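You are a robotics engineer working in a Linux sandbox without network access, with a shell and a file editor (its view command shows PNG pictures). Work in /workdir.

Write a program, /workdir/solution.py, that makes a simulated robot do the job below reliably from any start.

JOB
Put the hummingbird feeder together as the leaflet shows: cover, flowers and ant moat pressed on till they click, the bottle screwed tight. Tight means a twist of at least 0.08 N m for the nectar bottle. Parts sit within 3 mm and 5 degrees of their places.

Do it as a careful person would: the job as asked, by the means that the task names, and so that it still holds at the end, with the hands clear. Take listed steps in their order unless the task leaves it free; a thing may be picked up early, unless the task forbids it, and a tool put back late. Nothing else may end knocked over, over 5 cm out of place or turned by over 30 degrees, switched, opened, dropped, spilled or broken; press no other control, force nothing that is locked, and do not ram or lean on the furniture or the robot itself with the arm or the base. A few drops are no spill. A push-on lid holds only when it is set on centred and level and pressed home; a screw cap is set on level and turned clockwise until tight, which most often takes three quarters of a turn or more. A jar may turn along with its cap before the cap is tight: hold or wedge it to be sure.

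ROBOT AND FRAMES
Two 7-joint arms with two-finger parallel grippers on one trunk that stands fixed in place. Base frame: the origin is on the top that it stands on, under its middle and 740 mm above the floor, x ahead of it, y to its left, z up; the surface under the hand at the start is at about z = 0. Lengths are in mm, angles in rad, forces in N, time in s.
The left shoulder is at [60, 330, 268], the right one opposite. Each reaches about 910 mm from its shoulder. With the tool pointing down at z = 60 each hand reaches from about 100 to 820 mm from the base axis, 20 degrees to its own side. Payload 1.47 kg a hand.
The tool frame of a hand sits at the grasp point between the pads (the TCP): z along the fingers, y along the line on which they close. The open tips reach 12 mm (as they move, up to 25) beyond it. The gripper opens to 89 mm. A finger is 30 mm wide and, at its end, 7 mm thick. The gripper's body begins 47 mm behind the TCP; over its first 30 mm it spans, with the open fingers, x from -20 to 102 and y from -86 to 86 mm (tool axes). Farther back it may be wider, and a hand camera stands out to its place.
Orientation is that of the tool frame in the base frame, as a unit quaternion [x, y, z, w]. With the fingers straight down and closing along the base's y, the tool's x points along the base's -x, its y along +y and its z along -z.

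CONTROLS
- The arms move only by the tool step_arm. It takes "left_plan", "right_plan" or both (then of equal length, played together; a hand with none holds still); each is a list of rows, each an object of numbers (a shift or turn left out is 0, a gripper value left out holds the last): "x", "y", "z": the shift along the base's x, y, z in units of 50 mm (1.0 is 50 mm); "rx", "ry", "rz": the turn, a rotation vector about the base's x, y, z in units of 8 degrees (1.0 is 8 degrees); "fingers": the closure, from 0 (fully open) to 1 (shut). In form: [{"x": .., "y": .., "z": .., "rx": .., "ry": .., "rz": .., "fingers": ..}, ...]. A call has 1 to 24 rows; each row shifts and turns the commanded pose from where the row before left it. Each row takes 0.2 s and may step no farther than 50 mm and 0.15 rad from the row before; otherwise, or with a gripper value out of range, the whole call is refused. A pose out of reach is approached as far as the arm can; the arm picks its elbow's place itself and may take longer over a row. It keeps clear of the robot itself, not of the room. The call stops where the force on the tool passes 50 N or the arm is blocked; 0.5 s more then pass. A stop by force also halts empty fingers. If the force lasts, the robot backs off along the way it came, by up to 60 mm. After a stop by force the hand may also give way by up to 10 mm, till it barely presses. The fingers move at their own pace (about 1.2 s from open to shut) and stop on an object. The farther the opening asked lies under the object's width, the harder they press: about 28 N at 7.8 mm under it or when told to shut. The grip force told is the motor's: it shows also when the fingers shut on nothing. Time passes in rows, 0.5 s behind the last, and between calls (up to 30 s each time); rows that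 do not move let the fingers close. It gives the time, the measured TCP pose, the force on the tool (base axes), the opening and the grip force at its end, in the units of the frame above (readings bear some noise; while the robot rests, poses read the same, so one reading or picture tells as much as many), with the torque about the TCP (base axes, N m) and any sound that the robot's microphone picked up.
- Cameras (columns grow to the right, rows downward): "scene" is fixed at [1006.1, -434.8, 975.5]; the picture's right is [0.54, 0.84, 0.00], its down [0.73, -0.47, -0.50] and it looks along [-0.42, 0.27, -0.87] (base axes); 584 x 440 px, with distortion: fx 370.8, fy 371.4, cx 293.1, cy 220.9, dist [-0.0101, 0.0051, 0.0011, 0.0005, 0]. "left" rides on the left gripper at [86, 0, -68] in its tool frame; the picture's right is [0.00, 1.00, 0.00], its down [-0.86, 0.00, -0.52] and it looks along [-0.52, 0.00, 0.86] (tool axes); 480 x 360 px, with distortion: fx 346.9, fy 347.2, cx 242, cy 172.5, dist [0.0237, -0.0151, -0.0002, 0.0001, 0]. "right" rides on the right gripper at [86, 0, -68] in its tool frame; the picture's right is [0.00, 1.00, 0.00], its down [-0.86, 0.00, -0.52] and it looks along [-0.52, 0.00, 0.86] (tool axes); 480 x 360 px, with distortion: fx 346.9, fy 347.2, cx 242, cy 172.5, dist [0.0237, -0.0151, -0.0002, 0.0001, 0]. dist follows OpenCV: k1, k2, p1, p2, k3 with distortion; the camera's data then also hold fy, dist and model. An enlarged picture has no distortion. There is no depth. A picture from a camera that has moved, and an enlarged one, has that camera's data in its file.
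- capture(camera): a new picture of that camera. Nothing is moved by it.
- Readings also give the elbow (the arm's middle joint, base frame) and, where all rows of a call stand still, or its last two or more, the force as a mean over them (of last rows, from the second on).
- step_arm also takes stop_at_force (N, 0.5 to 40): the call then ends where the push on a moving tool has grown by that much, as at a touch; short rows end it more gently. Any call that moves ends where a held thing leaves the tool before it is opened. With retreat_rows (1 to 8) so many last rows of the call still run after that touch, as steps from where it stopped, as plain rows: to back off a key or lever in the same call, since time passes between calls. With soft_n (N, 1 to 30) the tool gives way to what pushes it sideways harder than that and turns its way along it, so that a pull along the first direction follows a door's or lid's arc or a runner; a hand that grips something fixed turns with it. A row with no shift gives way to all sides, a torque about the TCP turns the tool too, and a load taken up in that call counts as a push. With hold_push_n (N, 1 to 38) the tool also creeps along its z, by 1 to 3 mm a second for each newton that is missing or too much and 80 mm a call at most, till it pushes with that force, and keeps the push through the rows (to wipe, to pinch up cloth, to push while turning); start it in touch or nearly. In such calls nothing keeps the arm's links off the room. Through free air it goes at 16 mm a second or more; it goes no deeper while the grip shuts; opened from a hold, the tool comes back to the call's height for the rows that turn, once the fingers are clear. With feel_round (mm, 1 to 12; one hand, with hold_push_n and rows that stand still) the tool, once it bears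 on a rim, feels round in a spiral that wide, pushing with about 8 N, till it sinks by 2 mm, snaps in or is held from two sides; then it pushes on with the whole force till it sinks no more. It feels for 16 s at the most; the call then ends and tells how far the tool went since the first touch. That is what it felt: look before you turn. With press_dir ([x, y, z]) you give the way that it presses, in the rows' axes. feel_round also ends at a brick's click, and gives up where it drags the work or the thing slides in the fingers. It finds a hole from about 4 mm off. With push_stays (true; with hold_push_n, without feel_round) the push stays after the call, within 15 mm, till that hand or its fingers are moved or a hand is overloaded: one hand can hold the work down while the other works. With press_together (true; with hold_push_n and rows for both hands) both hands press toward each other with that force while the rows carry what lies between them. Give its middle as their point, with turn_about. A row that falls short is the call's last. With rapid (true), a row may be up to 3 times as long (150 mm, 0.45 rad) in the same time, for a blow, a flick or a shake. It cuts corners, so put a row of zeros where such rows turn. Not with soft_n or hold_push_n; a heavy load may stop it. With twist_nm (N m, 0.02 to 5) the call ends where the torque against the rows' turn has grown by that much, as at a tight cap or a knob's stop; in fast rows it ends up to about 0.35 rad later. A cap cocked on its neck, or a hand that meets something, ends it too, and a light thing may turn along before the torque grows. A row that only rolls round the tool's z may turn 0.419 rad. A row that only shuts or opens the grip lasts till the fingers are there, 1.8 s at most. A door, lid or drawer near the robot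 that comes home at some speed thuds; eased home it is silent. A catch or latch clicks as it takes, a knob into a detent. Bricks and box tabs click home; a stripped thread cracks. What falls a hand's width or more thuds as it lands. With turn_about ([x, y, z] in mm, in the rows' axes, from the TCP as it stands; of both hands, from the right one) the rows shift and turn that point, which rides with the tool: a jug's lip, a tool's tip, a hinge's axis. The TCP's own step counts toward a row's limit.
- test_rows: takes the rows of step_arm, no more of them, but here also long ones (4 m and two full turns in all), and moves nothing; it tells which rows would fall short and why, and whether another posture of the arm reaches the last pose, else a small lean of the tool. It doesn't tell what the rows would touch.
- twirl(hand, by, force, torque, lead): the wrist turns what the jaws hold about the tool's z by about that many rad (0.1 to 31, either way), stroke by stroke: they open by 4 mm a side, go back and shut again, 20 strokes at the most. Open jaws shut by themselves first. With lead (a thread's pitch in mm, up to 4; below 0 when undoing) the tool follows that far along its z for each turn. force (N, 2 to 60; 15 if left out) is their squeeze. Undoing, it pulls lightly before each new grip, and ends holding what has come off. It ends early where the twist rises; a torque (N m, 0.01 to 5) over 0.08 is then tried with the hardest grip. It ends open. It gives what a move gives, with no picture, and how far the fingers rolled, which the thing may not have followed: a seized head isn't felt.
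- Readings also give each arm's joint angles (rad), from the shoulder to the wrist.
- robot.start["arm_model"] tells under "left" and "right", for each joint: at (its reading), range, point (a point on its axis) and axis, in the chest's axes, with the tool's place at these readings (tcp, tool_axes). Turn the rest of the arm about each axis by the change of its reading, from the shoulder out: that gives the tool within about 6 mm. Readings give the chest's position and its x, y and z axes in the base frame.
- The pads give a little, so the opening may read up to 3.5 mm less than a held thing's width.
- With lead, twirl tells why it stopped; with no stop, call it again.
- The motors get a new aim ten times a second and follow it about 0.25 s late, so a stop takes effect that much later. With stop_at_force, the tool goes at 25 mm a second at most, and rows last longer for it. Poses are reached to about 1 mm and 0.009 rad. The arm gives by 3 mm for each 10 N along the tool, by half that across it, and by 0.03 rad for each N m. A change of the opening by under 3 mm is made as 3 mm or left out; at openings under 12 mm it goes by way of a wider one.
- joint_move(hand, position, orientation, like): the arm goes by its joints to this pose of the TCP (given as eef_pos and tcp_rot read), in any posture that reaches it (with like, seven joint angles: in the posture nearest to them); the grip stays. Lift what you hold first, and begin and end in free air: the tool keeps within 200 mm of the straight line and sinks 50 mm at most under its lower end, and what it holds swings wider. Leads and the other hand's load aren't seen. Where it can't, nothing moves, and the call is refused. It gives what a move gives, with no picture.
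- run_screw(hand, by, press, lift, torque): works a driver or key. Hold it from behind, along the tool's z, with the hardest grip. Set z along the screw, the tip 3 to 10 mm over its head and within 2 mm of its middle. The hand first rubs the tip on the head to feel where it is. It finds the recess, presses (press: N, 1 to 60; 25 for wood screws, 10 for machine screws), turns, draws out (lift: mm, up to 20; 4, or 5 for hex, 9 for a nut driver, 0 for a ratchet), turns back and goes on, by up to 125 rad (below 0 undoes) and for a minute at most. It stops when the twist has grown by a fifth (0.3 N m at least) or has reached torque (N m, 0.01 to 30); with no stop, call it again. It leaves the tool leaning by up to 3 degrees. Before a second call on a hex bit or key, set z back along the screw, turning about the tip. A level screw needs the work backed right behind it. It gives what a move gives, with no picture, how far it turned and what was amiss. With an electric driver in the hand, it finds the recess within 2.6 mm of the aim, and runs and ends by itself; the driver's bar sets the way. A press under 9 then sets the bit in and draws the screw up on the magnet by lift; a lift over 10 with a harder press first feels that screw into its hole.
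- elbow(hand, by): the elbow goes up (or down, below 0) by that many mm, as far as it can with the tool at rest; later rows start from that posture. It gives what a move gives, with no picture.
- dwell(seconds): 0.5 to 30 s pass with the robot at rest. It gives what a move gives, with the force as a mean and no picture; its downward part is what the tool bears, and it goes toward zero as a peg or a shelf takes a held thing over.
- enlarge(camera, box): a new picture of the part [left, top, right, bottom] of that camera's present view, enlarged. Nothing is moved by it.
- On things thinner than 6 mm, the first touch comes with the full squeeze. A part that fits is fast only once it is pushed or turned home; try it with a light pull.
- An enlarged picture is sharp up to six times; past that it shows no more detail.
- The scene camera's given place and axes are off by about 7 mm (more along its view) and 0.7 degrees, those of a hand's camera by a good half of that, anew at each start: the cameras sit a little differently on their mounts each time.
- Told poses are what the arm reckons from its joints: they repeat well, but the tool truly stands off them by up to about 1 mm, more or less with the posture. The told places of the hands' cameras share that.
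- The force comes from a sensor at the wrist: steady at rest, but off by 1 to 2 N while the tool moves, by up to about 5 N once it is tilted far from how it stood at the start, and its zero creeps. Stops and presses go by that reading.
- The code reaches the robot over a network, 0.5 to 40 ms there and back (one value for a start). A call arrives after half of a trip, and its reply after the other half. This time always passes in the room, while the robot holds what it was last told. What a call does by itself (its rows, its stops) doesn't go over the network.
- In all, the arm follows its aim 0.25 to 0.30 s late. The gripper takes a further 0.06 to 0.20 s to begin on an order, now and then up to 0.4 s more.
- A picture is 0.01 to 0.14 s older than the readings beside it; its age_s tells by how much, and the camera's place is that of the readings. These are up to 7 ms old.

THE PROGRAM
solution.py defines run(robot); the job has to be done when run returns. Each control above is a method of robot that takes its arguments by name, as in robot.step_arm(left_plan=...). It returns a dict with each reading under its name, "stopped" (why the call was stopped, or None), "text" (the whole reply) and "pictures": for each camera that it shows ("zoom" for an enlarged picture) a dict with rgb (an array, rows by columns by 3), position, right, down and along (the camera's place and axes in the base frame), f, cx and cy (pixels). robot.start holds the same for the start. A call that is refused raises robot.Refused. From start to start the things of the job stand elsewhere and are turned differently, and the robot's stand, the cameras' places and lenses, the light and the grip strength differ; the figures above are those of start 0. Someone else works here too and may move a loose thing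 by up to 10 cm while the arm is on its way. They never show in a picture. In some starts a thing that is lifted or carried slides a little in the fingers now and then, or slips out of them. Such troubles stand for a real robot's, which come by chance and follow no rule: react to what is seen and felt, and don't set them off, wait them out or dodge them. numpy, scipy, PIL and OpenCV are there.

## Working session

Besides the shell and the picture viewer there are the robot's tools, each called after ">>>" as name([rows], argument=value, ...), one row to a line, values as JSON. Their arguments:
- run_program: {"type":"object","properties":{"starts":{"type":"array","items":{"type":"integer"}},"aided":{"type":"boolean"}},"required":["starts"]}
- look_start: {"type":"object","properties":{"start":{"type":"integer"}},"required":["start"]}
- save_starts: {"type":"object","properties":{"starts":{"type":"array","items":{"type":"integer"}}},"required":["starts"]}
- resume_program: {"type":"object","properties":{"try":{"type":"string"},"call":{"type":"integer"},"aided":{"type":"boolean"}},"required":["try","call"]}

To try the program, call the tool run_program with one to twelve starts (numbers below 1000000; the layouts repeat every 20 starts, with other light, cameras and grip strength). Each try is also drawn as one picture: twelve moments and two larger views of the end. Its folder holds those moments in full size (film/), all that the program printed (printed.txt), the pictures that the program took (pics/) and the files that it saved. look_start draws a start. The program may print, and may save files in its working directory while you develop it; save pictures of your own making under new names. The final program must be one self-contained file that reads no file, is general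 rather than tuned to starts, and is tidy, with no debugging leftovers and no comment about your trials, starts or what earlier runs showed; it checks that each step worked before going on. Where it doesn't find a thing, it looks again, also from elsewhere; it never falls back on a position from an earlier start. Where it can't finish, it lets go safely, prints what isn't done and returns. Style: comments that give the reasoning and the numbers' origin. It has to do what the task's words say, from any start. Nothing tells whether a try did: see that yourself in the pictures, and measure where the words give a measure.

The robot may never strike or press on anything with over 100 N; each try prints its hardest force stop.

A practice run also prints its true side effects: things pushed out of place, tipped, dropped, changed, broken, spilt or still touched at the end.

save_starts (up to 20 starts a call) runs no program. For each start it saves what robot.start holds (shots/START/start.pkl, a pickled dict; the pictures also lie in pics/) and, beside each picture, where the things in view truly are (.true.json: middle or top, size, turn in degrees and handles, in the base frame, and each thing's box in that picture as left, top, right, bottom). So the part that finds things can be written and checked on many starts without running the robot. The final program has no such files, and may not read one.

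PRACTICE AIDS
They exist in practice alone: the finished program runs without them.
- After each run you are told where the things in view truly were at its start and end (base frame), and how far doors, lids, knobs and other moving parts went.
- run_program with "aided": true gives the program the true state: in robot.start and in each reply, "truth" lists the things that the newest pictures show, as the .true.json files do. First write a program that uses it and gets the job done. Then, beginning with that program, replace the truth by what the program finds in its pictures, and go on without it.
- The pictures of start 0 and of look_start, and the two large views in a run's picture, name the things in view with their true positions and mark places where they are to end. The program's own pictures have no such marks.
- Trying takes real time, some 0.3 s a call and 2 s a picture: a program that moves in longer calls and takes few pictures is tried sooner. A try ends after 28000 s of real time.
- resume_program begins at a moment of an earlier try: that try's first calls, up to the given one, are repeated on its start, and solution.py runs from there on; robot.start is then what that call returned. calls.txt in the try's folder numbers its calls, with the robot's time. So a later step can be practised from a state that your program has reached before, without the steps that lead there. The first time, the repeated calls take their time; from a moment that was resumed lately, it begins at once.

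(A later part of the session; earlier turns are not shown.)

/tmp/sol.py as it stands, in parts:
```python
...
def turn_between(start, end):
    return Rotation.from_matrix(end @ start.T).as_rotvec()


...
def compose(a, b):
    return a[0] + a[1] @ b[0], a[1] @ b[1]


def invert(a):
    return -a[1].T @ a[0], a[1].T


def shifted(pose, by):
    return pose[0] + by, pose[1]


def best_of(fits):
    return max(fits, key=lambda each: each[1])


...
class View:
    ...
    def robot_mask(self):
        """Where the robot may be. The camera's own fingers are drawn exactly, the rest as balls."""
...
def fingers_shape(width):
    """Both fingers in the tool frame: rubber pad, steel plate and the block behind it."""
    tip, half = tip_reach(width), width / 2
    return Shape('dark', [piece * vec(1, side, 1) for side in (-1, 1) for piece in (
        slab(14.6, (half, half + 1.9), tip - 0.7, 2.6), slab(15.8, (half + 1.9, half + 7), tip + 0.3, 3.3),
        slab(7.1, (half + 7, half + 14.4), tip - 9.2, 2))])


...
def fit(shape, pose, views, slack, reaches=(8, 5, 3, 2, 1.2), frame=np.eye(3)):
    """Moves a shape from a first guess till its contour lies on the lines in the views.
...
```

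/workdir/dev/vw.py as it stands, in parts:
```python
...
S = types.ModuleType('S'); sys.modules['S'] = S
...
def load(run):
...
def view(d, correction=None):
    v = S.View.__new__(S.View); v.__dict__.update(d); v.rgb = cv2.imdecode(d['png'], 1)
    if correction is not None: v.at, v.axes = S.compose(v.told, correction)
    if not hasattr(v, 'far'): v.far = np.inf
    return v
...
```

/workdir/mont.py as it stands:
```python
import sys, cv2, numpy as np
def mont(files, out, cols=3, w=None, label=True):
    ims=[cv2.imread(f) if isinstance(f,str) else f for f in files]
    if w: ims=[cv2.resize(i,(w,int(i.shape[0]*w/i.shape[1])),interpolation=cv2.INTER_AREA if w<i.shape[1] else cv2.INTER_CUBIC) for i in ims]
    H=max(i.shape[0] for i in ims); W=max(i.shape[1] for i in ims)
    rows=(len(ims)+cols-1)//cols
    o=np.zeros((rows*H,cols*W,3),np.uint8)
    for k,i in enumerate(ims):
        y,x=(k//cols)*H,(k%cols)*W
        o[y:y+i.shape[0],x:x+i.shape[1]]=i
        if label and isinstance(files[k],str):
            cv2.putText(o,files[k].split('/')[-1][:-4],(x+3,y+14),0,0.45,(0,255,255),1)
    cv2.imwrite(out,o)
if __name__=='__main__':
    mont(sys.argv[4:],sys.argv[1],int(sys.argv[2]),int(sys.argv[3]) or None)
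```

View /workdir/v/a.png

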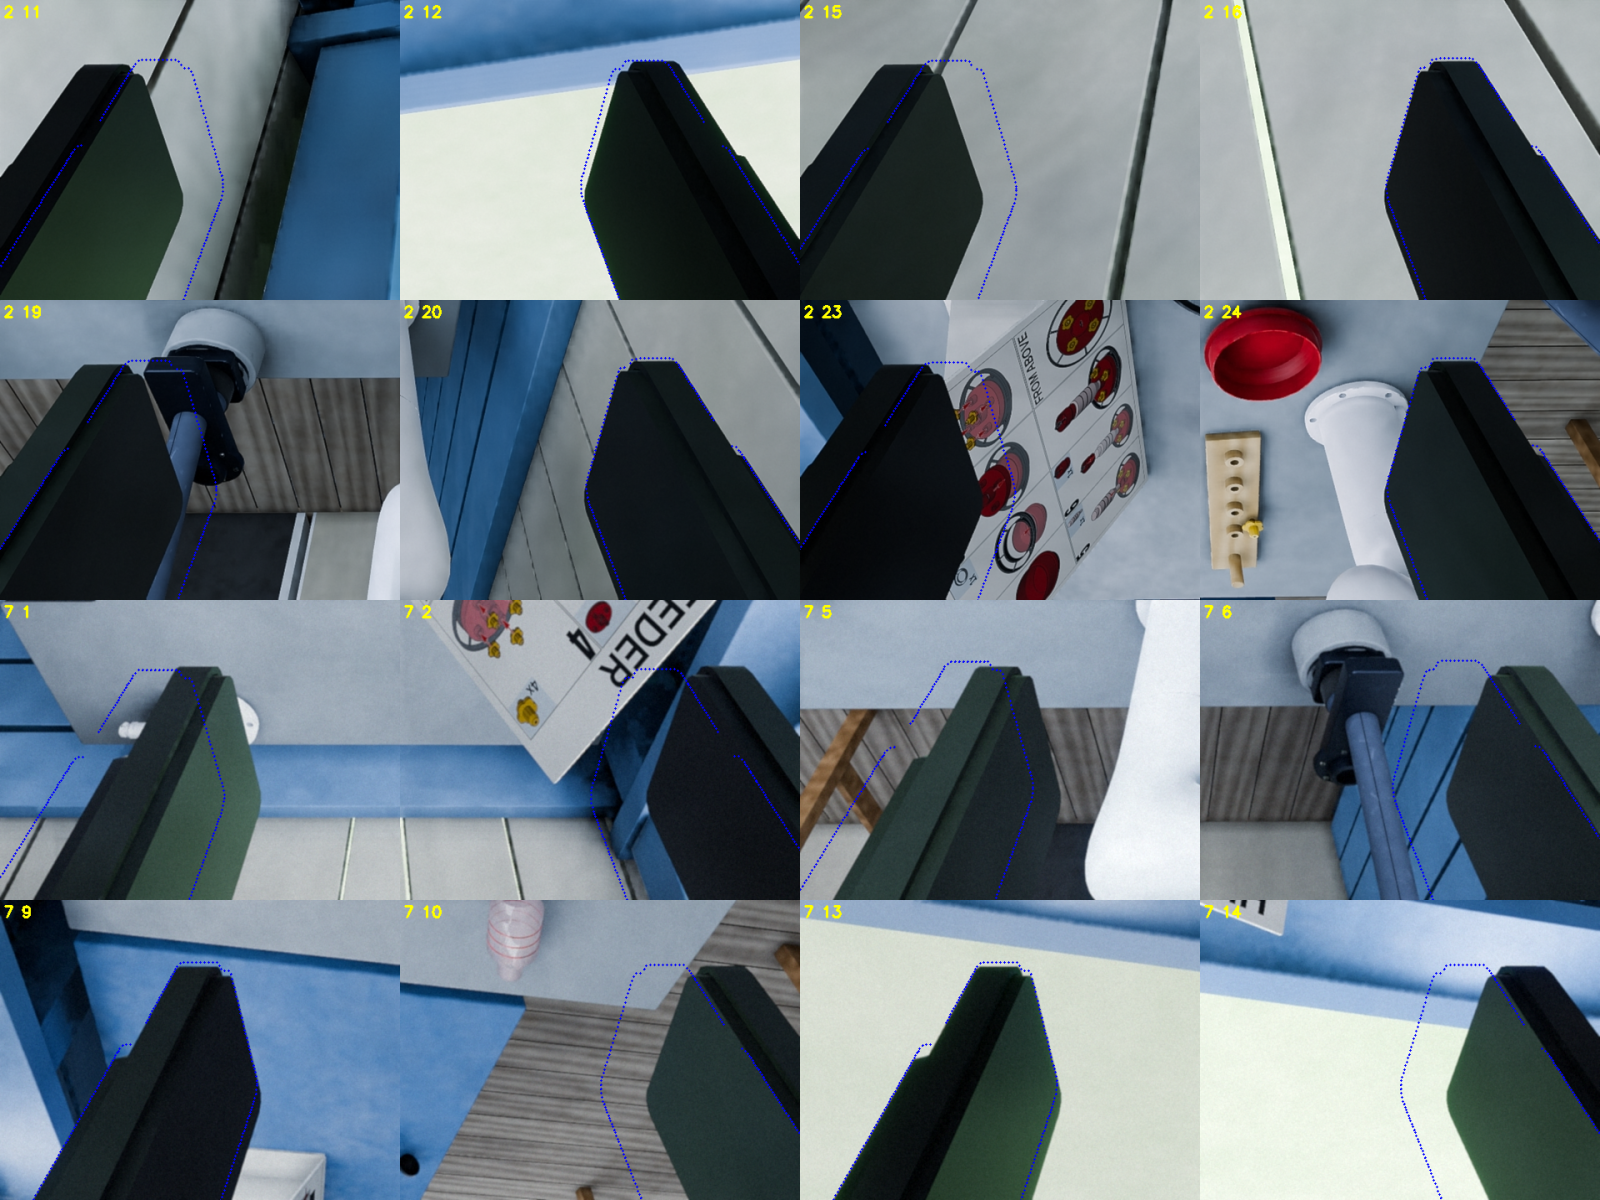

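```bash
cd /workdir/dev; cat > c2.py <<'EOF'
from vw import *
import time
for k in range(8):
    V,F=load('016_start%d'%k)
    ids=[i for i,d in V.items() if 'calibrate' in d['where']]
    for a,b in list(zip(ids[::2],ids[1::2]))[:8]:
        vs=[view(V[a],S.NO_CORRECTION),view(V[b],S.NO_CORRECTION)]
        for v in vs: v.robot_mask[:]=0
        tool=vs[0].tool; sh=S.fingers_shape(vs[0].width); t=time.time()
        R=[S.fit(sh,S.shifted(tool,vs[0].axes@(x,0,z)),vs,(4,4,4,.005,.005,.005),(7,5,3,2,1,.6),tool[1]) for x in (0,-5,5) for z in (0,-7,7)]
        seen,share=S.best_of(R)
        c=S.compose(S.invert(vs[0].told),S.compose(tool,S.compose(S.invert(seen),vs[0].told)))
        print(k,vs[0].hand,a,c[0],np.degrees(S.turn_between(np.eye(3),c[1])),'%.2f'%share,' '.join('%.1f'%r[1] for r in R),'%.2fs'%(time.time()-t))
EOF
python3 c2.py
```

```text
0 left 1 [-0.68 -1.36 -6.25] [0.06 0.12 0.2 ] 1.00 1.0 0.3 1.0 0.4 0.3 0.4 1.0 0.1 1.0 0.55s
0 right 11 [ 1.39 -2.24  4.45] [-0.    0.05 -0.15] 1.00 1.0 1.0 1.0 1.0 1.0 0.4 0.5 1.0 0.4 0.55s
1 left 1 [-0.94 -1.3  -3.96] [0.1  0.2  0.26] 1.00 1.0 0.4 1.0 0.4 0.4 0.4 1.0 1.0 1.0 0.56s
1 right 11 [-1.27 -1.62  6.6 ] [ 0.07 -0.35 -0.35] 1.00 1.0 1.0 0.5 0.5 0.1 0.5 1.0 1.0 0.4 0.57s
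2 left 1 [-1.37 -4.03 -1.68] [-0.01 -0.    0.22] 0.92 0.9 0.9 0.9 0.2 0.2 0.4 0.9 0.9 0.9 0.59s
2 right 11 [3.06 1.38 9.05] [0.03 0.04 0.29] 1.00 0.4 1.0 0.3 0.4 1.0 0.4 0.3 0.4 0.3 0.59s
2 right 15 [2.92 1.45 9.28] [0.06 0.05 0.25] 1.00 0.4 1.0 0.4 0.4 0.4 0.4 0.4 0.3 0.4 0.58s
2 right 19 [3.   1.49 9.3 ] [0.04 0.05 0.31] 1.00 0.5 0.4 0.6 0.6 1.0 0.5 0.6 0.5 0.6 0.58s
2 right 23 [3.09 1.47 9.2 ] [0.05 0.04 0.31] 0.98 0.6 0.7 0.5 0.5 1.0 0.4 0.3 0.4 0.4 0.62s
3 left 1 [ 2.16  0.   -0.02] [ 0.06 -0.21 -0.29] 1.00 1.0 1.0 1.0 1.0 0.3 0.4 0.4 0.2 0.4 0.55s
3 right 11 [-1.96  3.64  2.4 ] [ 0.11 -0.27  0.03] 1.00 0.4 1.0 0.4 0.4 0.1 0.4 1.0 1.0 0.5 0.57s
3 right 15 [-1.99  3.52  2.44] [ 0.08 -0.24 -0.04] 1.00 0.4 1.0 0.4 0.4 0.4 0.4 0.5 1.0 0.5 0.57s
3 right 19 [-2.05  3.57  2.35] [ 0.12 -0.2  -0.04] 0.99 1.0 1.0 0.6 0.5 0.5 0.6 0.3 1.0 0.5 0.56s
4 left 1 [4.51 0.03 4.34] [ 0.14  0.37 -0.  ] 0.99 0.5 1.0 0.4 1.0 1.0 0.4 0.3 0.3 0.1 0.57s
4 left 5 [4.47 0.13 4.27] [0.16 0.43 0.08] 0.99 0.7 0.8 0.7 1.0 1.0 0.7 0.2 0.3 0.3 0.60s
4 left 9 [4.41 0.01 4.37] [ 0.14  0.4  -0.01] 1.00 0.4 0.5 0.4 1.0 1.0 0.4 0.3 0.4 0.1 0.59s
4 left 13 [ 4.58 -0.    4.46] [0.14 0.35 0.02] 1.00 1.0 1.0 0.4 1.0 1.0 1.0 0.2 0.2 0.4 0.59s
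4 right 17 [-2.96  3.07  8.87] [ 0.01 -0.03  0.15] 1.00 0.4 1.0 0.5 0.4 1.0 0.1 0.5 0.5 0.5 0.59s
5 left 1 [ 5.49  2.04 -6.09] [-0.02  0.06 -0.05] 0.99 1.0 0.2 0.6 1.0 0.7 1.0 0.3 0.3 0.2 0.52s
5 right 11 [ 1.91 -6.87  4.62] [ 0.11 -0.06 -0.31] 1.00 1.0 1.0 0.4 1.0 1.0 0.4 0.2 0.3 0.2 0.55s
6 left 1 [-1.73 -3.96 -1.21] [0.16 0.13 0.16] 0.96 1.0 1.0 1.0 0.2 0.2 0.4 1.0 0.1 1.0 0.55s
6 right 11 [-3.49 -1.9   6.12] [ 0.02 -0.04  0.34] 1.00 1.0 1.0 0.4 0.4 0.1 0.4 1.0 1.0 0.4 0.58s
7 left 1 [-7.89  1.19  4.07] [ 0.    0.15 -0.02] 1.00 0.3 0.2 0.5 0.2 0.4 0.3 0.6 1.0 0.6 0.60s
7 left 5 [-7.83  1.38  3.99] [0.09 0.14 0.04] 0.87 0.3 0.3 0.5 0.5 0.5 0.3 0.4 0.9 0.5 0.60s
7 left 9 [-7.98  1.23  4.05] [ 0.02  0.2  -0.02] 1.00 0.5 0.6 0.6 0.2 0.2 0.2 1.0 1.0 0.6 0.61s
7 left 13 [-7.85  1.26  4.07] [0.08 0.11 0.03] 1.00 1.0 0.6 0.4 0.1 0.3 0.1 1.0 1.0 0.4 0.61s
7 right 17 [-0.12  2.08 -3.23] [ 0.13 -0.17 -0.16] 1.00 1.0 1.0 1.0 1.0 1.0 0.4 1.0 1.0 0.3 0.56s
```

```bash
cd /workdir/runs/016_start4/ov; python3 /workdir/mont.py /workdir/v/a.png 3 480 027* 028* 033* 038* 050* 061* 064* 066* 068*; cd /workdir; grep -v "  #" runs/016_start0/log.txt | grep -v "leaflet" | cut -c1-150 | tail -n +14 | grep -v "share 0.9[0-9] \|share 1.00\|'0.9.', '0.9.'\|'1.00'"
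```

```text
 43.0 SEE identify basin v21 [ 434.4 -124.7   19.2] tilt 0.0 low 0.0 share 0.83 err [ 2.4 -0.7 -0.8] tilt 0 
 43.0 PLAN basin ('right', 'grip 0', array([460., -60.,   0.]), 0.0, False) cpu 0.1
 46.1 SEE confirm basin v22 [ 434.4 -124.9   19.2] tilt 0.0 low -0.0 share 0.69 err [ 2.4 -0.9 -0.8] tilt 0 
 60.2 SEE identify basin v24 [459.  -60.5  19.2] tilt 0.0 low 0.0 share 0.78 err [ 0.  -2.5 -0.8] tilt 0 
 62.1 PLAN ring ('right', 'grip 0', array([459. , -60.5,  18.4]), 0.0, True) cpu 0.1
 65.0 SEE confirm ring v26 [ 656.7 -169.5    9.2] tilt 0.0 low 0.1 share 0.84 err [ 0.7 -1.5 -0.8] tilt 0 
 72.7 SEE track basin v29 [459.7 -60.7  19.3] tilt 0.0 low 0.1 share 0.57 err [ 0.7 -2.7 -0.7] tilt 0 
 81.0 SEE identify ring v30 [460.2 -60.7  27.4] tilt 0.0 low 18.3 share 0.87 err [ 0.2  0.3 -0.6] tilt 0 
 85.3 PLAN cover ('right', 'grip 3', array([459.7, -60.7,  30. ]), 0.0, True) cpu 0.2
 91.6 SEE confirm cover v32 [ 872.8 -249.8   15. ] tilt 0.0 low -0.1 share 0.85 err [ 0.8 -0.8 -0. ] tilt 0 
102.5 HAND cover v34 d [0.2 0.1 0. ] [-0.1  0.1  0.2] shares ['0.63', '0.60'] err [-0.4 -0.1 -0.5] tilt 1
102.5 SEE track ring v35 [459.7 -60.7  27.5] tilt 0.0 low 18.4 share 0.00 err [-0.3  0.3 -0.5] tilt 0 LOW
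113.2 HAND cover v37 d [-0.1 -0.1  0.1] [-0.  -0.3 -0.4] shares ['0.72', '0.71'] err [ 1.1 -0.8 -1. ] tilt 1
123.6 PLAN flower None cpu 0.3
123.6 PLAN flower ('right', 'grip 10', array([340.,  45.,   0.]), 0.9, False) cpu 0.7
128.2 SEE confirm flower v40 [255.4 -56.6  11.2] tilt 125.4 low 0.0 share 0.15 err [ 0.4 -5.6  0.2] tilt 124 LOW
128.2 PRINT the flowers: the flower is no longer as it was
133.4 PLAN flower ('right', 'grip 1', array([ 475.9, -100.1,   45. ]), 0.0, True) cpu 0.2
153.7 PLAN flower ('right', 'grip 0', array([499.2, -44.3,  45. ]), 0.0, True) cpu 0.1
177.4 SEE identify bottle v52 [  42.8 -188.9   28.1] tilt 91.7 low -0.1 share 0.47 err [-0.2 -0.9 -0.9] tilt 78 LOW
177.4 PLAN flower ('left', 'grip 1', array([441.6, -19.9,  45. ]), 0.0, True) cpu 0.5
189.5 REFUSED joint_move leg<reach<pick it found no way there; nothing moved
190.5 REFUSED joint_move leg<leg<reach it found no way there; nothing moved
191.3 REFUSED joint_move leg<leg<leg it found no way there; nothing moved
207.3 HAND flower v55 d [-0.1 -0.   0.2] [-0.   0.1 -0.1] shares ['0.83', '0.83'] err [-0.5  0.2  0.1] tilt 0
216.9 SPOT flower [253.7 -56.4  12.3] v57
219.3 PLAN flower None cpu 0.4
219.3 PLAN flower ('left', 'grip 15', array([340.,  45.,   0.]), None, False) cpu 1.0
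237.3 PLAN flower None cpu 0.3
237.3 PLAN flower ('right', 'grip 10', array([340.,  45.,   0.]), 0.9, False) cpu 1.2
249.3 PRINT the flowers: the fingers met something on their way to the flower
255.0 PLAN flower None cpu 0.3
255.0 PLAN flower ('right', 'grip 14', array([340.,  45.,   0.]), None, False) cpu 1.2
264.9 HAND flower v65 d [-1.3 -0.   0.7] [0.5 3.4 0.5] shares ['0.85', '0.96'] err [ 0.3 -0.3 -0.7] tilt 124
273.9 PLAN flower None cpu 0.3
273.9 PLAN flower ('right', 'grip 15', array([340.,  45.,   0.]), None, False) cpu 1.0
277.7 SEE confirm flower v67 [340.3  44.7   9.3] tilt 123.8 low -2.5 share 0.81 err [ 0.3 -1.3 -1.7] tilt 124 
290.6 PLAN flower None cpu 0.4
290.6 PLAN flower ('right', 'grip 14', array([340.,  45.,   0.]), None, False) cpu 1.5
299.4 SEE confirm flower v70 [342.4  44.    9.7] tilt 124.4 low -2.0 share 0.80 err [ 0.4 -1.  -1.3] tilt 124 
311.0 PLAN flower None cpu 0.3
311.0 PLAN flower ('right', 'grip 11', array([340.,  45.,   0.]), 0.9, False) cpu 0.6
319.2 SEE confirm flower v73 [341.5  43.4   6.7] tilt 126.7 low -4.7 share 0.77 err [ 1.5 -0.6 -4.3] tilt 124 
322.8 PRINT the flowers: the fingers met something on their way to the flower
328.2 SEE identify flower v74 [340.9  44.1  11.4] tilt 125.9 low 0.2 share 0.88 err [0.9 0.1 0.4] tilt 124 
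328.2 PLAN flower None cpu 0.3
328.2 PLAN flower ('right', 'grip 15', array([340.,  45.,   0.]), None, False) cpu 1.5
332.7 SEE confirm flower v75 [340.8  43.7  11.4] tilt 123.5 low -0.5 share 0.81 err [ 0.8 -0.3  0.4] tilt 124 
345.3 PLAN flower None cpu 0.4
345.3 PLAN flower ('left', 'grip 14', array([340.,  45.,   0.]), None, False) cpu 1.3
359.4 SEE confirm flower v78 [342.9  44.5   9.1] tilt 124.7 low -2.5 share 0.78 err [-0.1 -0.5 -1.9] tilt 124 
364.9 HAND flower v79 d [-0.5  0.  -1. ] [-0.  -0.5  0.6] shares ['0.92', '0.88'] err [ 1.2 -1.  -1.1] tilt 126
373.3 PLAN flower None cpu 0.3
373.3 PLAN flower ('left', 'grip 10', array([340.,  45.,   0.]), 0.9, False) cpu 0.7
378.4 SEE confirm flower v81 [340.6  45.7  10.5] tilt 125.9 low -0.9 share 0.82 err [-0.4 -0.3 -0.5] tilt 124 
381.9 PRINT the flowers: the fingers met something on their way to the flower
388.6 PLAN flower None cpu 0.3
388.6 PLAN flower ('left', 'grip 15', array([340.,  45.,   0.]), None, False) cpu 1.3
405.5 PLAN flower None cpu 0.3
405.5 PLAN flower ('left', 'grip 14', array([340.,  45.,   0.]), None, False) cpu 1.3
412.1 SEE confirm flower v86 [341.6  46.1  10.3] tilt 124.2 low -1.5 share 0.85 err [-0.4  0.1 -0.7] tilt 124 
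417.6 HAND flower v87 d [-0.6 -0.  -1. ] [-0.  -0.3  0.7] shares ['0.89', '0.85'] err [ 0.9 -0.4 -0.4] tilt 125
426.2 PLAN flower None cpu 0.4
426.2 PLAN flower ('left', 'grip 11', array([340.,  45.,   0.]), 0.9, False) cpu 0.7
435.4 SEE confirm flower v89 [338.5  45.4  11.7] tilt 123.5 low -0.0 share 0.77 err [-1.5  0.4  0.7] tilt 124 
441.6 HAND flower v90 d [-0.4  0.3  4.9] [-2.1  1.3  0.9] shares ['0.83', '0.99'] err [-1.3  0.7 -1. ] tilt 124
455.7 PLAN flower ('left', 'grip 0', array([417. , -75.6,  45. ]), 0.0, True) cpu 0.1
460.9 SEE confirm flower v92 [337.   49.4  10.2] tilt 41.6 low -2.2 share 0.83 err [-1.  -0.6 -1.8] tilt 42 
478.3 SEE identify bottle v96 [  39.  -187.4   27.1] tilt 90.0 low 0.1 share 0.50 err [-4.   0.6 -1.9] tilt 78 
478.3 PLAN bottle None cpu 0.1
478.3 PLAN bottle ('left', 'grip 4', array([340., 105.,   0.]), None, False) cpu 0.4
488.9 SEE confirm bottle v97 [  38.6 -187.5   27.1] tilt 89.7 low -0.0 share 0.15 err [-4.4  1.5 -1.9] tilt 78 LOW
488.9 PRINT the bottle: the bottle is no longer as it was
494.8 SPOT bottle [  33.  -189.4   27. ] v98
499.7 SEE identify bottle v99 [  38.6 -188.5   27.1] tilt 90.3 low -0.0 share 0.51 err [-4.4  0.5 -1.9] tilt 78 
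499.7 PLAN bottle None cpu 0.1
499.7 PLAN bottle ('left', 'grip 4', array([340., 105.,   0.]), None, False) cpu 0.4
509.1 SEE confirm bottle v100 [  38.8 -188.1   27.2] tilt 90.3 low 0.0 share 0.05 err [86.8  4.9  0.2] tilt 90 LOW
509.1 PRINT the bottle: the bottle is no longer as it was
516.7 SPOT bottle [-219.4 -218.5   27. ] v101
520.8 PLAN bottle None cpu 0.1
520.8 PLAN bottle ('right', 'grip 4', array([340., 105.,   0.]), None, False) cpu 0.2
541.2 SEE confirm bottle v103 [-219.2 -190.3   24.2] tilt 89.9 low -2.8 share 0.67 err [-1.2 -0.3 -2.8] tilt 90 
565.5 PLAN bottle ('right', 'grip 0', array([460. , -59.4,  44.5]), 0.0, True) cpu 0.2
570.0 SEE confirm bottle v106 [342.9 105.4  27.6] tilt 90.5 low 0.3 share 0.88 err [0.9 1.4 0.6] tilt 90 
574.6 PRINT the bottle: the fingers met something on their way to the bottle
581.5 SEE identify bottle v107 [339.3 106.3  27.1] tilt 89.8 low -0.0 share 0.89 err [-0.7 -0.7  0.1] tilt 90 
581.5 PLAN bottle ('right', 'grip 1', array([460. , -59.4,  44.5]), 0.0, True) cpu 0.1
584.5 SEE confirm bottle v108 [340.5 106.4  27.2] tilt 90.8 low -0.4 share 0.54 err [ 0.5 -0.6  0.2] tilt 90 
592.0 REFUSED joint_move leg<reach<carry it found no way there; nothing moved
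592.0 REFUSED joint_move leg<leg<reach it found no way there; nothing moved
594.7 REFUSED joint_move leg<leg<reach it found no way there; nothing moved
598.0 SEE track cover v111 [456.2 -64.2  45. ] tilt 0.0 low 30.0 share 0.29 err [-0.8 -7.2 -0. ] tilt 0 LOW
609.5 REFUSED joint_move leg<reach<carry it found no way there; nothing moved
614.2 REFUSED joint_move leg<reach<carry it found no way there; nothing moved
619.0 HAND bottle v113 d [ 0.  -0.2  0. ] [-0.   0.   0.3] shares ['0.84', '0.82'] err [-0.1  0.2  0.3] tilt 0
677.8 PLAN moat ('right', 'grip 0', array([458.7, -55.7, 152. ]), 0.0, True) cpu 0.1
690.5 SEE track cover v119 [464.2 -52.8  45.2] tilt 0.0 low 30.2 share 0.89 err [2.2 1.2 0.2] tilt 0 
703.0 SEE track cover v120 [467.  -50.7  45.1] tilt 0.0 low 30.1 share 0.76 err [2.  0.3 0.1] tilt 0 
715.6 PRINT The feeder is assembled.
715.6 END cpu 70 MB 238
```

View /workdir/v/a.png

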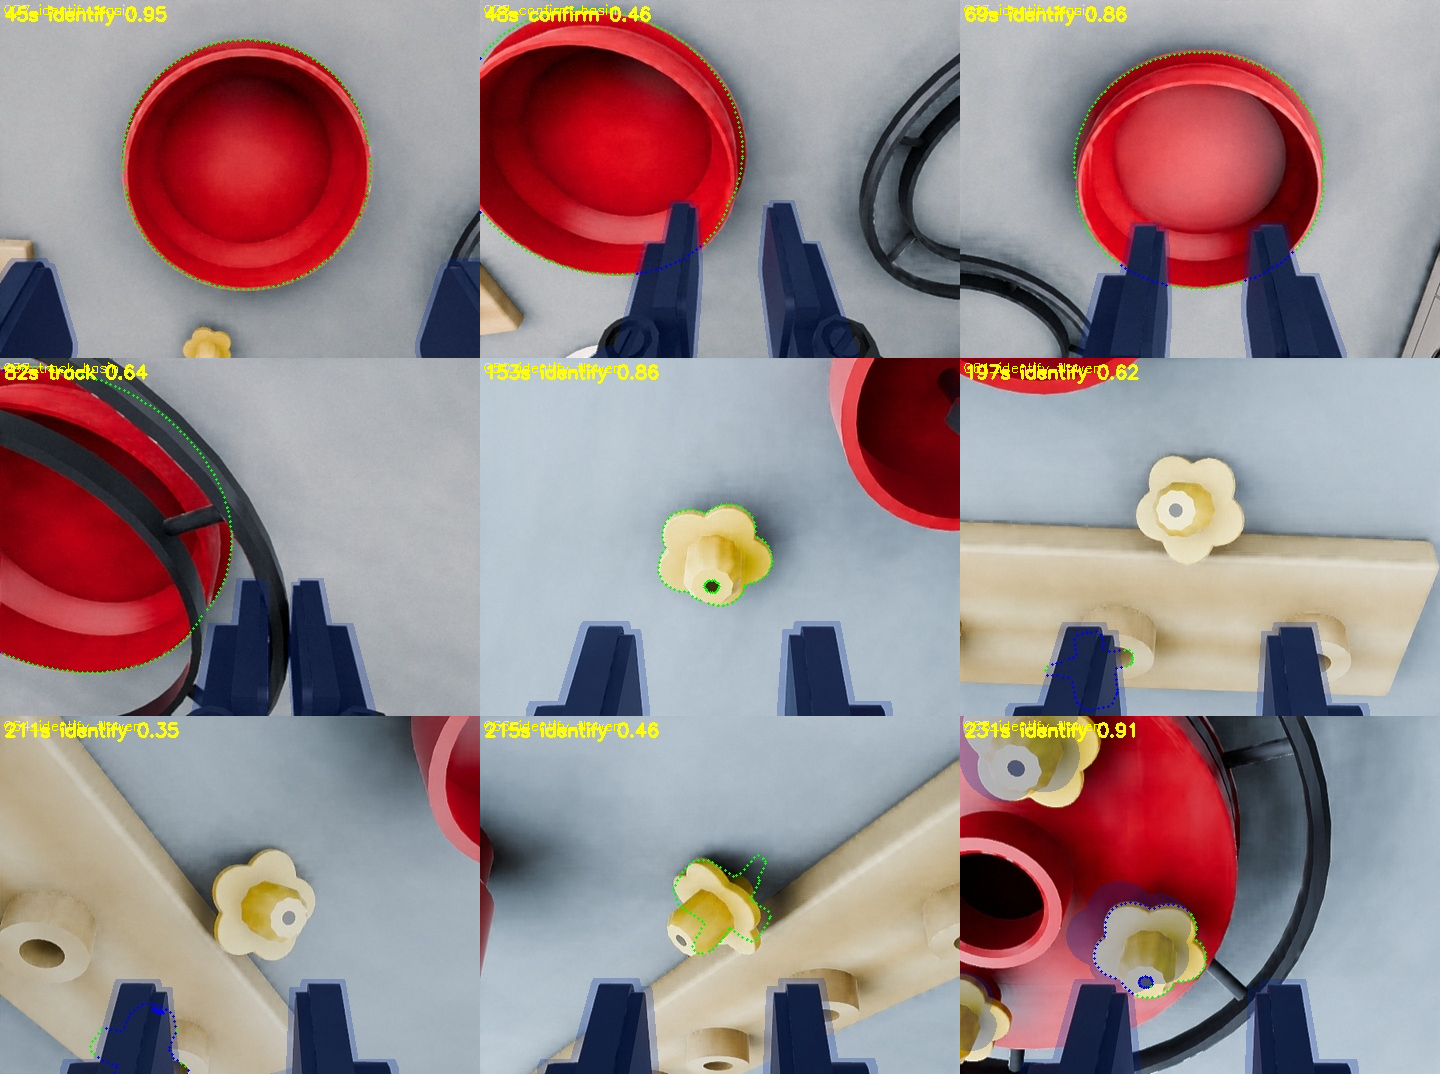

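```bash
cd /workdir; L=runs/016_start0/log.txt; for t in 249.3 322.8 381.9 574.6; do awk -v t=$t '$1>=t-4.5 && $1<=t' $L | cut -c1-330; echo; done; grep "press<\|tamp\|screw\|tighten" runs/016_start3/log.txt | cut -c1-230
```

```text
245.8   #204 leg<reach<pick r [307.1  75.6  72. ] tilt 39 F [-0.1 -0.2  0.1] Tz 0.04 w 40.9 q7 -0.83   
245.8 SEE confirm flower v62 [341.3  43.8  11.5] tilt 125.6 low 0.0 share 0.97 err [-0.7 -0.2  0.5] tilt 124 
246.8   #206 line<pick<move r [321.6  82.   63.5] tilt 42 F [-0.1 -0.1  0.3] Tz 0.04 w 40.9 q7 -0.96   
249.3   #207 feel<pick<move r [334.2  59.   33.7] tilt 41 F [-0.4 -0.5  1. ] Tz 0.06 w 40.9 q7 -0.94  STOP stopped in row 2 (right hand): the force on the tool changed by as much as was asked; the commanded pose now l 
249.3 PRINT the flowers: the fingers met something on their way to the flower

318.4   #255 leg<reach<pick r [294.3  54.9 113. ] tilt 38 F [-0.5 -0.4  0.3] Tz 0.05 w 40.2 q7 2.15   
319.2   #256 leg<reach<pick r [294.8  55.3  73.2] tilt 38 F [-0.8 -0.3  0.3] Tz 0.07 w 40.2 q7 2.25   
319.2 SEE confirm flower v73 [341.5  43.4   6.7] tilt 126.7 low -4.7 share 0.77 err [ 1.5 -0.6 -4.3] tilt 124 
320.5   #258 line<pick<move r [305.9  68.   58.8] tilt 42 F [-0.1 -0.1  0.2] Tz 0.03 w 40.2 q7 2.12   
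322.8   #259 feel<pick<move r [325.8  55.1  33.5] tilt 41 F [-0.4 -0.3  0.5] Tz 0.07 w 40.2 q7 2.14  STOP stopped in row 2 (right hand): the force on the tool changed by as much as was asked; the commanded pose now l 
322.8 PRINT the flowers: the fingers met something on their way to the flower

378.4   #294 leg<reach<pick l [294.8  56.1  72.5] tilt 39 F [-0.2  0.1  0.7] Tz -0.02 w 40.2 q7 0.73   
378.4 SEE confirm flower v81 [340.6  45.7  10.5] tilt 125.9 low -0.9 share 0.82 err [-0.4 -0.3 -0.5] tilt 124 
379.4   #296 line<pick<move l [304.9  70.5  62.9] tilt 41 F [-0.4  0.5  0.6] Tz -0.03 w 40.2 q7 0.03   
381.9   #297 feel<pick<move l [326.4  56.2  33.3] tilt 41 F [-0.5  0.2  0.1] Tz 0.0 w 40.2 q7 -0.12  STOP stopped in row 2 (left hand): the force on the tool changed by as much as was asked; the commanded pose now li 
381.9 PRINT the flowers: the fingers met something on their way to the flower

570.8   #420 line<pick<bring r [318.1  47.5  76.4] tilt 45 F [0.1 0.  0.7] Tz 0.01 w 71.8 q7 -2.69   
574.6   #421 feel<pick<bring r [337.8  92.8  25.9] tilt 44 F [-0.2 -0.4  0.5] Tz 0.0 w 71.8 q7 -2.60  STOP stopped in row 3 (right hand): the force on the tool changed by as much as was asked; the commanded pose now l 
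574.6 PRINT the bottle: the fingers met something on their way to the bottle

158.7   #130 push<press<click_in r [ 267.7 -286.5   73.5] tilt 23 F [-4.3  1.4 13. ] Tz 0.11 w 37.8 q7 -0.10 12  
159.7   #131 push<press<click_in r [ 268.3 -286.4   72.5] tilt 23 F [-4.6  1.5 15.7] Tz 0.11 w 37.8 q7 -0.10 19  heard: snap
160.6   #132 push<press<click_in r [ 266.6 -287.    72.6] tilt 23 F [-1.1  1.8  0.6] Tz 0.12 w 37.8 q7 -0.10 1.5  
196.6   #156 push<press<click_in l [ 259.  -330.    85.2] tilt 15 F [0.2 1.4 7.3] Tz -0.01 w 14.1 q7 0.85 12  heard: snap
197.6   #157 push<press<click_in l [ 259.1 -329.9   85.2] tilt 15 F [-0.1 -0.9  3.3] Tz 0.01 w 14.1 q7 0.85 1.5  
221.6   #178 push<press<click_in l [ 309.1 -297.8   86.3] tilt 15 F [-1.   3.2 10.5] Tz -0.01 w 13.4 q7 1.35 12  
222.6   #179 push<press<click_in l [ 309.7 -298.3   85.3] tilt 15 F [-1.   4.1 15.1] Tz -0.03 w 13.4 q7 1.35 19  heard: snap
223.5   #180 push<press<click_in l [ 309.3 -297.9   85.4] tilt 15 F [ 0.  -0.8  4.6] Tz 0.01 w 13.4 q7 1.35 1.5  
245.1   #200 push<press<click_in l [ 272.8 -248.    85.5] tilt 14 F [-0.6  0.5  1.9] Tz 0.02 w 13.4 q7 -2.14 1.5  
284.9   #225 push<press<click_in l [ 226.4 -285.6   82.9] tilt 0 F [-1.5  2.2  9. ] Tz 0.01 w 13.4 q7 -1.53 12  heard: snap
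285.8   #226 push<press<click_in l [ 226.5 -285.4   83. ] tilt 0 F [-0.5 -1.2  2.8] Tz -0.01 w 13.4 q7 -1.52 1.5  
326.6   #261 fingers<release<screw_in l [ 268.5 -290.3  129.2] tilt 45 F [-0.1  0.2  0.1] Tz 0.01 w 72.0 q7 1.79   
327.8   #262 line<release<screw_in l [ 245.6 -234.7  188.6] tilt 45 F [0.  0.  0.4] Tz 0.0 w 72.0 q7 1.88   
328.6   #263 fingers<come_above<screw l [ 245.7 -234.7  188.6] tilt 45 F [-0.2  0.1  0.2] Tz 0.02 w 72.0 q7 1.89   
333.5   #267 line<come_above<screw l [ 265.6 -290.8  205.9] tilt 0 F [-0.5  0.   0.5] Tz 0.01 w 72.0 q7 1.90   
336.6   #268 feel<screw<screw_in l [ 266.  -289.6  146.3] tilt 0 F [-0.6  0.1  0.3] Tz 0.01 w 72.0 q7 1.89   
339.6   #269 roll<screw<screw_in l [ 266.1 -289.2  145.8] tilt 0 F [-0.2  0.5 -0.2] Tz 0.01 w 72.0 q7 -2.60   
342.3   #270 fingers<screw<screw_in l [ 266.2 -289.8  146.3] tilt 0 F [-0.5  0.6  2. ] Tz 0.0 w 54.1 q7 -2.60   
348.5   #271 roll<screw<screw_in l [ 266.1 -291.4  142.9] tilt 0 F [-0.9  1.8 14.4] Tz 0.02 w 54.1 q7 1.93 15  
349.4   #272 push<screw<screw_in l [ 266.1 -290.9  143.1] tilt 1 F [ 0.  -1.4  5.2] Tz -0.01 w 54.1 q7 1.93 1.5  
351.0   #273 fingers<screw<screw_in l [ 266.  -290.9  143. ] tilt 0 F [-0.4 -0.1  0.3] Tz 0.0 w 71.7 q7 1.93   
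354.0   #274 roll<screw<screw_in l [ 266.3 -289.6  139.5] tilt 1 F [-0.4 -0.1  0.2] Tz 0.0 w 71.7 q7 -2.59   
355.9   #275 fingers<screw<screw_in l [ 266.1 -289.9  139.7] tilt 1 F [-0.5  0.2  0.4] Tz 0.0 w 53.1 q7 -2.58   
363.7   #276 roll<screw<screw_in l [ 265.4 -292.1  136.3] tilt 0 F [-2.7  3.9 15.6] Tz 0.02 w 52.8 q7 1.94 15  
364.6   #277 push<screw<screw_in l [ 265.4 -291.6  136.6] tilt 0 F [-1.1 -1.   4.3] Tz 0.01 w 52.8 q7 1.94 1.5  
366.2   #278 fingers<screw<screw_in l [ 265.4 -291.5  136.6] tilt 0 F [-0.3  0.2 -0.1] Tz 0.0 w 72.0 q7 1.94   
369.2   #279 roll<screw<screw_in l [ 266.1 -289.9  132.8] tilt 0 F [-0.3  0.1  0.3] Tz 0.0 w 72.0 q7 -2.57   
371.1   #280 fingers<screw<screw_in l [ 266.  -289.4  132.8] tilt 0 F [-0.3  0.2  0.6] Tz -0.01 w 53.8 q7 -2.57   
375.1   #281 roll<screw<screw_in l [ 267.  -293.8  131.2] tilt 1 F [-0.2  0.7  0.7] Tz -0.02 w 53.8 q7 -0.33 15 STOP stopped in row 14 (left hand): the torque grew by the amount asked; the commanded pose is now the measured one 
375.9   #282 roll<tighten<screw l [ 266.4 -295.5  131. ] tilt 1 F [-1.2  0.8  7.2] Tz 0.09 w 53.8 q7 -0.24 15  
376.7   #283 roll<tighten<screw l [ 266.3 -296.2  131. ] tilt 1 F [-2.3  1.6 11.4] Tz 0.13 w 53.8 q7 -0.14 15  
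377.4   #284 roll<tighten<screw l [ 267.5 -296.6  130.7] tilt 1 F [-1.4  1.5 11.7] Tz 0.11 w 53.8 q7 -0.05 15  
378.2   #285 roll<tighten<screw l [ 267.9 -297.4  130.8] tilt 1 F [-0.9  1.2 13. ] Tz 0.18 w 53.8 q7 0.04 15  
379.1   #286 push<screw<screw_in l [ 267.4 -296.2  131.1] tilt 1 F [ 0.  -1.6  3.9] Tz -0.02 w 53.8 q7 0.05 1.5  
380.7   #287 fingers<screw<screw_in l [ 267.4 -296.1  131.1] tilt 1 F [-0.3  0.1  0.1] Tz 0.0 w 72.3 q7 0.05   
381.9   #288 line<screw<screw_in l [ 266.7 -293.9  194.8] tilt 1 F [-0.5  0.2 -0.5] Tz -0.01 w 72.3 q7 0.05   
400.6   #305 push<press<click_in l [ 266.2 -295.7  192.1] tilt 0 F [-0.7  1.5  8.9] Tz 0.0 w 54.1 q7 0.70 12  
401.5   #306 push<press<click_in l [ 266.6 -296.3  191.9] tilt 0 F [-1.5  4.7 16.2] Tz -0.01 w 54.1 q7 0.70 19  
402.5   #307 push<press<click_in l [ 267.1 -297.6  190.8] tilt 1 F [-1.9  4.2 21.8] Tz 0.02 w 54.1 q7 0.70 26  heard: snap
403.4   #308 push<press<click_in l [ 266.7 -296.8  190.9] tilt 0 F [-0.4 -1.4  5.4] Tz 0.02 w 54.1 q7 0.70 1.5  
```

```bash
cd /workdir; ls runs/016_start0; grep -n "^20[5-8]\b\|^421\b" runs/016_start0/calls.txt | cut -c1-500; awk '$1>=435 && $1<=452' runs/016_start0/log.txt | cut -c1-200;  awk '$1>=595 && $1<=716' runs/016_start0/log.txt | grep "insert\|screw\|tighten\|press\|tamp" | cut -c1-150
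```

```text
calls.txt
film
film.png
log.txt
ov
pics
printed.txt
solution.py
views.pkl
205:205 245.8 s enlarge
206:206 246.8 s step_arm
207:207 249.3 s step_arm
208:208 252.6 s step_arm
421:421 574.6 s step_arm
435.4   #331 leg<reach<pick l [293.9  55.2  73.1] tilt 39 F [-0.2  0.2  0.7] Tz -0.03 w 40.2 q7 -2.39   
435.4 SEE confirm flower v89 [338.5  45.4  11.7] tilt 123.5 low -0.0 share 0.77 err [-1.5  0.4  0.7] tilt 124 
436.6   #333 line<pick<move l [304.1  66.2  65.2] tilt 38 F [-0.8  0.5  0.1] Tz -0.02 w 40.2 q7 -2.90   
439.2   #334 feel<pick<move l [328.1  52.9  33. ] tilt 38 F [-0.3 -0.2  1.1] Tz 0.0 w 40.2 q7 -3.04  STOP stopped in row 2 (left hand): the force on the tool changed by as much as was asked; the comma
440.5   #335 fingers<pick<move l [328.1  52.9  32.9] tilt 38 F [-0.5  0.2  0.3] Tz 0.0 w 27.6 q7 -3.04   
441.6   #336 line<lift<pick l [327.8  52.5  88.1] tilt 38 F [-0.4  0.7  0.5] Tz -0.04 w 27.6 q7 -2.82   
441.6 HAND flower v90 d [-0.4  0.3  4.9] [-2.1  1.3  0.9] shares ['0.83', '0.99'] err [-1.3  0.7 -1. ] tilt 124
444.7   #338 leg<reach<carry l [433.7 126.6 120.5] tilt 23 F [0.1 0.1 0.1] Tz -0.03 w 27.6 q7 -1.62   
446.9   #339 leg<reach<carry l [353.   58.1 106.4] tilt 38 F [ 0.1  0.2 -0.4] Tz 0.0 w 27.6 q7 -0.77   
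447.8   #340 leg<reach<carry l [353.2  57.9  66.9] tilt 38 F [-0.1  0.2 -0.6] Tz 0.01 w 27.6 q7 -0.70   
450.4   #341 feel<put_down<move l [352.9  58.9  33.2] tilt 37 F [0.2 0.1 0.1] Tz 0.01 w 27.6 q7 -0.64   
451.6   #342 fingers<release<put_down l [352.1  59.6  33. ] tilt 37 F [-0.1  0.3 -0.4] Tz 0.0 w 40.2 q7 -0.63   
619.9   #450 line<insert<bring r [457.8 -57.6 144.1] tilt 59 F [ 0.1 -0.8  0.1] Tz -0.09 w 52.8 q7 0.68   
620.6   #451 line<insert<bring r [456.9 -57.2 136.3] tilt 60 F [ 0.2 -0.5 -0.3] Tz -0.04 w 52.8 q7 0.66   
622.0   #452 feel<insert<bring r [457.6 -56.3 124.6] tilt 59 F [-0.3 -0.9  0.6] Tz -0.08 w 52.8 q7 0.65  STOP stopped in row 1 (right hand): the force
623.1   #453 fingers<release<screw_in r [457.6 -56.3 124.5] tilt 59 F [ 0.  -0.7  0. ] Tz -0.08 w 71.8 q7 0.65   
624.3   #454 line<release<screw_in r [ 509.  -109.4  167.8] tilt 59 F [-0.1 -0.3 -0.1] Tz -0.06 w 71.8 q7 0.70   
625.0   #455 fingers<come_above<screw r [ 508.9 -109.   167.8] tilt 59 F [ 0.  -0.4 -0.1] Tz -0.06 w 71.8 q7 0.70   
628.2   #459 line<come_above<screw r [457.6 -54.5 205.2] tilt 0 F [-0.1 -1.1  0.4] Tz 0.0 w 71.8 q7 0.62   
631.1   #460 feel<screw<screw_in r [459.5 -56.3 146.4] tilt 0 F [-0.2 -0.5  0.5] Tz 0.0 w 71.8 q7 0.61   
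633.6   #461 roll<screw<screw_in r [459.6 -56.4 146.8] tilt 0 F [-0.1 -0.6  0.2] Tz 0.0 w 71.8 q7 -2.88   
635.1   #462 fingers<screw<screw_in r [459.8 -56.7 147.1] tilt 0 F [-0.6 -0.9  2.9] Tz 0.0 w 53.2 q7 -2.88   
643.7   #463 roll<screw<screw_in r [463.3 -52.8 143.9] tilt 0 F [ 1.8  1.9 15.2] Tz 0.03 w 53.2 q7 1.98 15  
644.8   #464 push<screw<screw_in r [460.1 -55.2 144. ] tilt 0 F [1.1 0.  5.4] Tz 0.01 w 53.2 q7 1.98 1.5  
646.3   #465 fingers<screw<screw_in r [459.9 -55.2 143.9] tilt 0 F [-0.2 -0.5  0.1] Tz 0.0 w 72.1 q7 1.98   
649.4   #466 roll<screw<screw_in r [459.3 -56.1 141.1] tilt 0 F [ 0.  -0.3  0. ] Tz 0.0 w 72.1 q7 -2.85   
651.3   #467 fingers<screw<screw_in r [459.4 -56.1 141.3] tilt 0 F [ 0.  -0.6  0.3] Tz 0.0 w 53.9 q7 -2.85   
659.0   #468 roll<screw<screw_in r [462.  -54.8 137.8] tilt 0 F [-2.7 -3.2 16.7] Tz 0.02 w 53.9 q7 2.00 15  
659.9   #469 push<screw<screw_in r [460.4 -55.5 138.2] tilt 0 F [ 1.5 -0.2  2.9] Tz 0.0 w 53.9 q7 2.00 1.5  
661.0   #470 fingers<screw<screw_in r [459.6 -56.1 136. ] tilt 0 F [-0.3 -0.8  0.5] Tz 0.01 w 71.8 q7 2.00   
664.1   #471 roll<screw<screw_in r [459.5 -56.2 136. ] tilt 0 F [ 0.  -0.5  0.3] Tz 0.0 w 71.8 q7 -2.84   
666.1   #472 fingers<screw<screw_in r [459.6 -56.4 136.2] tilt 0 F [ 0.  -0.6  0.5] Tz 0.0 w 53.2 q7 -2.84   
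669.4   #473 roll<screw<screw_in r [462.4 -55.  134.3] tilt 0 F [-0.5 -1.4  0.6] Tz -0.02 w 53.2 q7 -0.30 15 STOP stopped in row 14 (right hand): the 
670.2   #474 roll<tighten<screw r [463.6 -53.  134.4] tilt 1 F [-0.8 -0.8  9.2] Tz 0.14 w 53.2 q7 -0.20 15  
670.9   #475 roll<tighten<screw r [464.2 -52.2 134.4] tilt 1 F [-1.  -1.9 12.9] Tz 0.12 w 53.2 q7 -0.10 15  
671.6   #476 roll<tighten<screw r [464.4 -51.8 134.3] tilt 1 F [-1.1 -2.1 13.7] Tz 0.2 w 53.2 q7 -0.01 15  
672.5   #477 push<screw<screw_in r [463.2 -53.  134.3] tilt 1 F [ 1.4 -0.7  2.8] Tz -0.02 w 53.2 q7 0.01 1.5  
673.6   #478 fingers<screw<screw_in r [462.1 -54.4 131.8] tilt 1 F [ 0.2 -0.6  0.2] Tz 0.0 w 72.1 q7 0.01   
674.8   #479 line<screw<screw_in r [461.6 -54.9 202.3] tilt 1 F [ 0.  -0.2 -0.2] Tz -0.02 w 72.1 q7 -0.01   
691.4   #495 line<insert<bring r [466.2 -52.3 217.6] tilt 0 F [ 0.4 -0.7  0.1] Tz 0.0 w 55.6 q7 0.20   
692.1   #496 line<insert<bring r [463.9 -52.9 210.6] tilt 0 F [ 0.2 -0.7 -0.1] Tz 0.0 w 55.6 q7 0.20   
693.7   #497 feel<insert<bring r [465.1 -52.3 193.5] tilt 0 F [-0.1 -1.   0.9] Tz 0.01 w 55.6 q7 0.20  STOP stopped in row 1 (right hand): the force o
694.6   #498 push<press<click_in r [466.3 -51.4 193.2] tilt 0 F [-1.1 -1.3  8.5] Tz 0.01 w 55.6 q7 0.20 12  
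695.6   #499 push<press<click_in r [466.8 -50.9 193.1] tilt 0 F [-3.3 -3.2 16.8] Tz 0.02 w 55.6 q7 0.20 19  
696.5   #500 push<press<click_in r [467.7 -50.2 192.1] tilt 1 F [-4.5 -3.8 22.3] Tz 0.02 w 55.3 q7 0.20 26  
697.4   #501 push<press<click_in r [468.1 -50.4 184.8] tilt 1 F [-1.8 -1.9 20.3] Tz 0.03 w 55.3 q7 0.20 32  
698.3   #502 push<press<click_in r [466.5 -51.3 185.3] tilt 0 F [1.1 0.5 4.4] Tz 0.0 w 55.3 q7 0.20 1.5  
702.1   #505 fingers<come_above<tamp r [464.4 -52.7 237.1] tilt 0 F [ 0.1 -0.6 -0.1] Tz 0.0 w 44.1 q7 0.20   
703.8   #508 line<come_above<tamp r [467.  -50.4 239. ] tilt 0 F [ 0.2 -0.7  0.1] Tz -0.01 w 44.1 q7 0.08   
705.7   #509 feel<tamp<click_in r [466.4 -50.7 213.5] tilt 0 F [ 0.  -0.6  0.8] Tz 0.0 w 44.1 q7 0.07  STOP stopped in row 1 (right hand): the force o
706.6   #510 push<press<tamp r [467.7 -49.8 213.4] tilt 0 F [-2.6 -2.1 10.9] Tz -0.01 w 44.4 q7 0.07 12  
708.1   #511 push<press<tamp r [468.8 -48.9 212.5] tilt 1 F [-1.7 -1.3 16.4] Tz 0.0 w 45.5 q7 0.07 19  
709.0   #512 push<press<tamp r [469.4 -48.5 213.4] tilt 1 F [-4.2 -3.3 25.2] Tz 0.0 w 41.3 q7 0.07 26  
710.0   #513 push<press<tamp r [469.9 -48.3 212.9] tilt 1 F [-5.6 -4.  30.9] Tz 0.0 w 42.0 q7 0.07 32  
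711.4   #514 push<press<tamp r [470.2 -47.5 210.7] tilt 1 F [-5.9 -5.1 33.4] Tz -0.01 w 47.9 q7 0.07 38  heard: snap
712.5   #515 push<press<tamp r [468.1 -47.3 212.8] tilt 0 F [ 0.1 -0.5  0. ] Tz 0.0 w 44.1 q7 0.07 1.5 STOP stopped in row 2 (right hand): the held th
713.4   #516 line<tamp<click_in r [465.9 -50.7 248.1] tilt 0 F [ 0.1 -0.7  0. ] Tz 0.0 w 44.1 q7 0.08   
```

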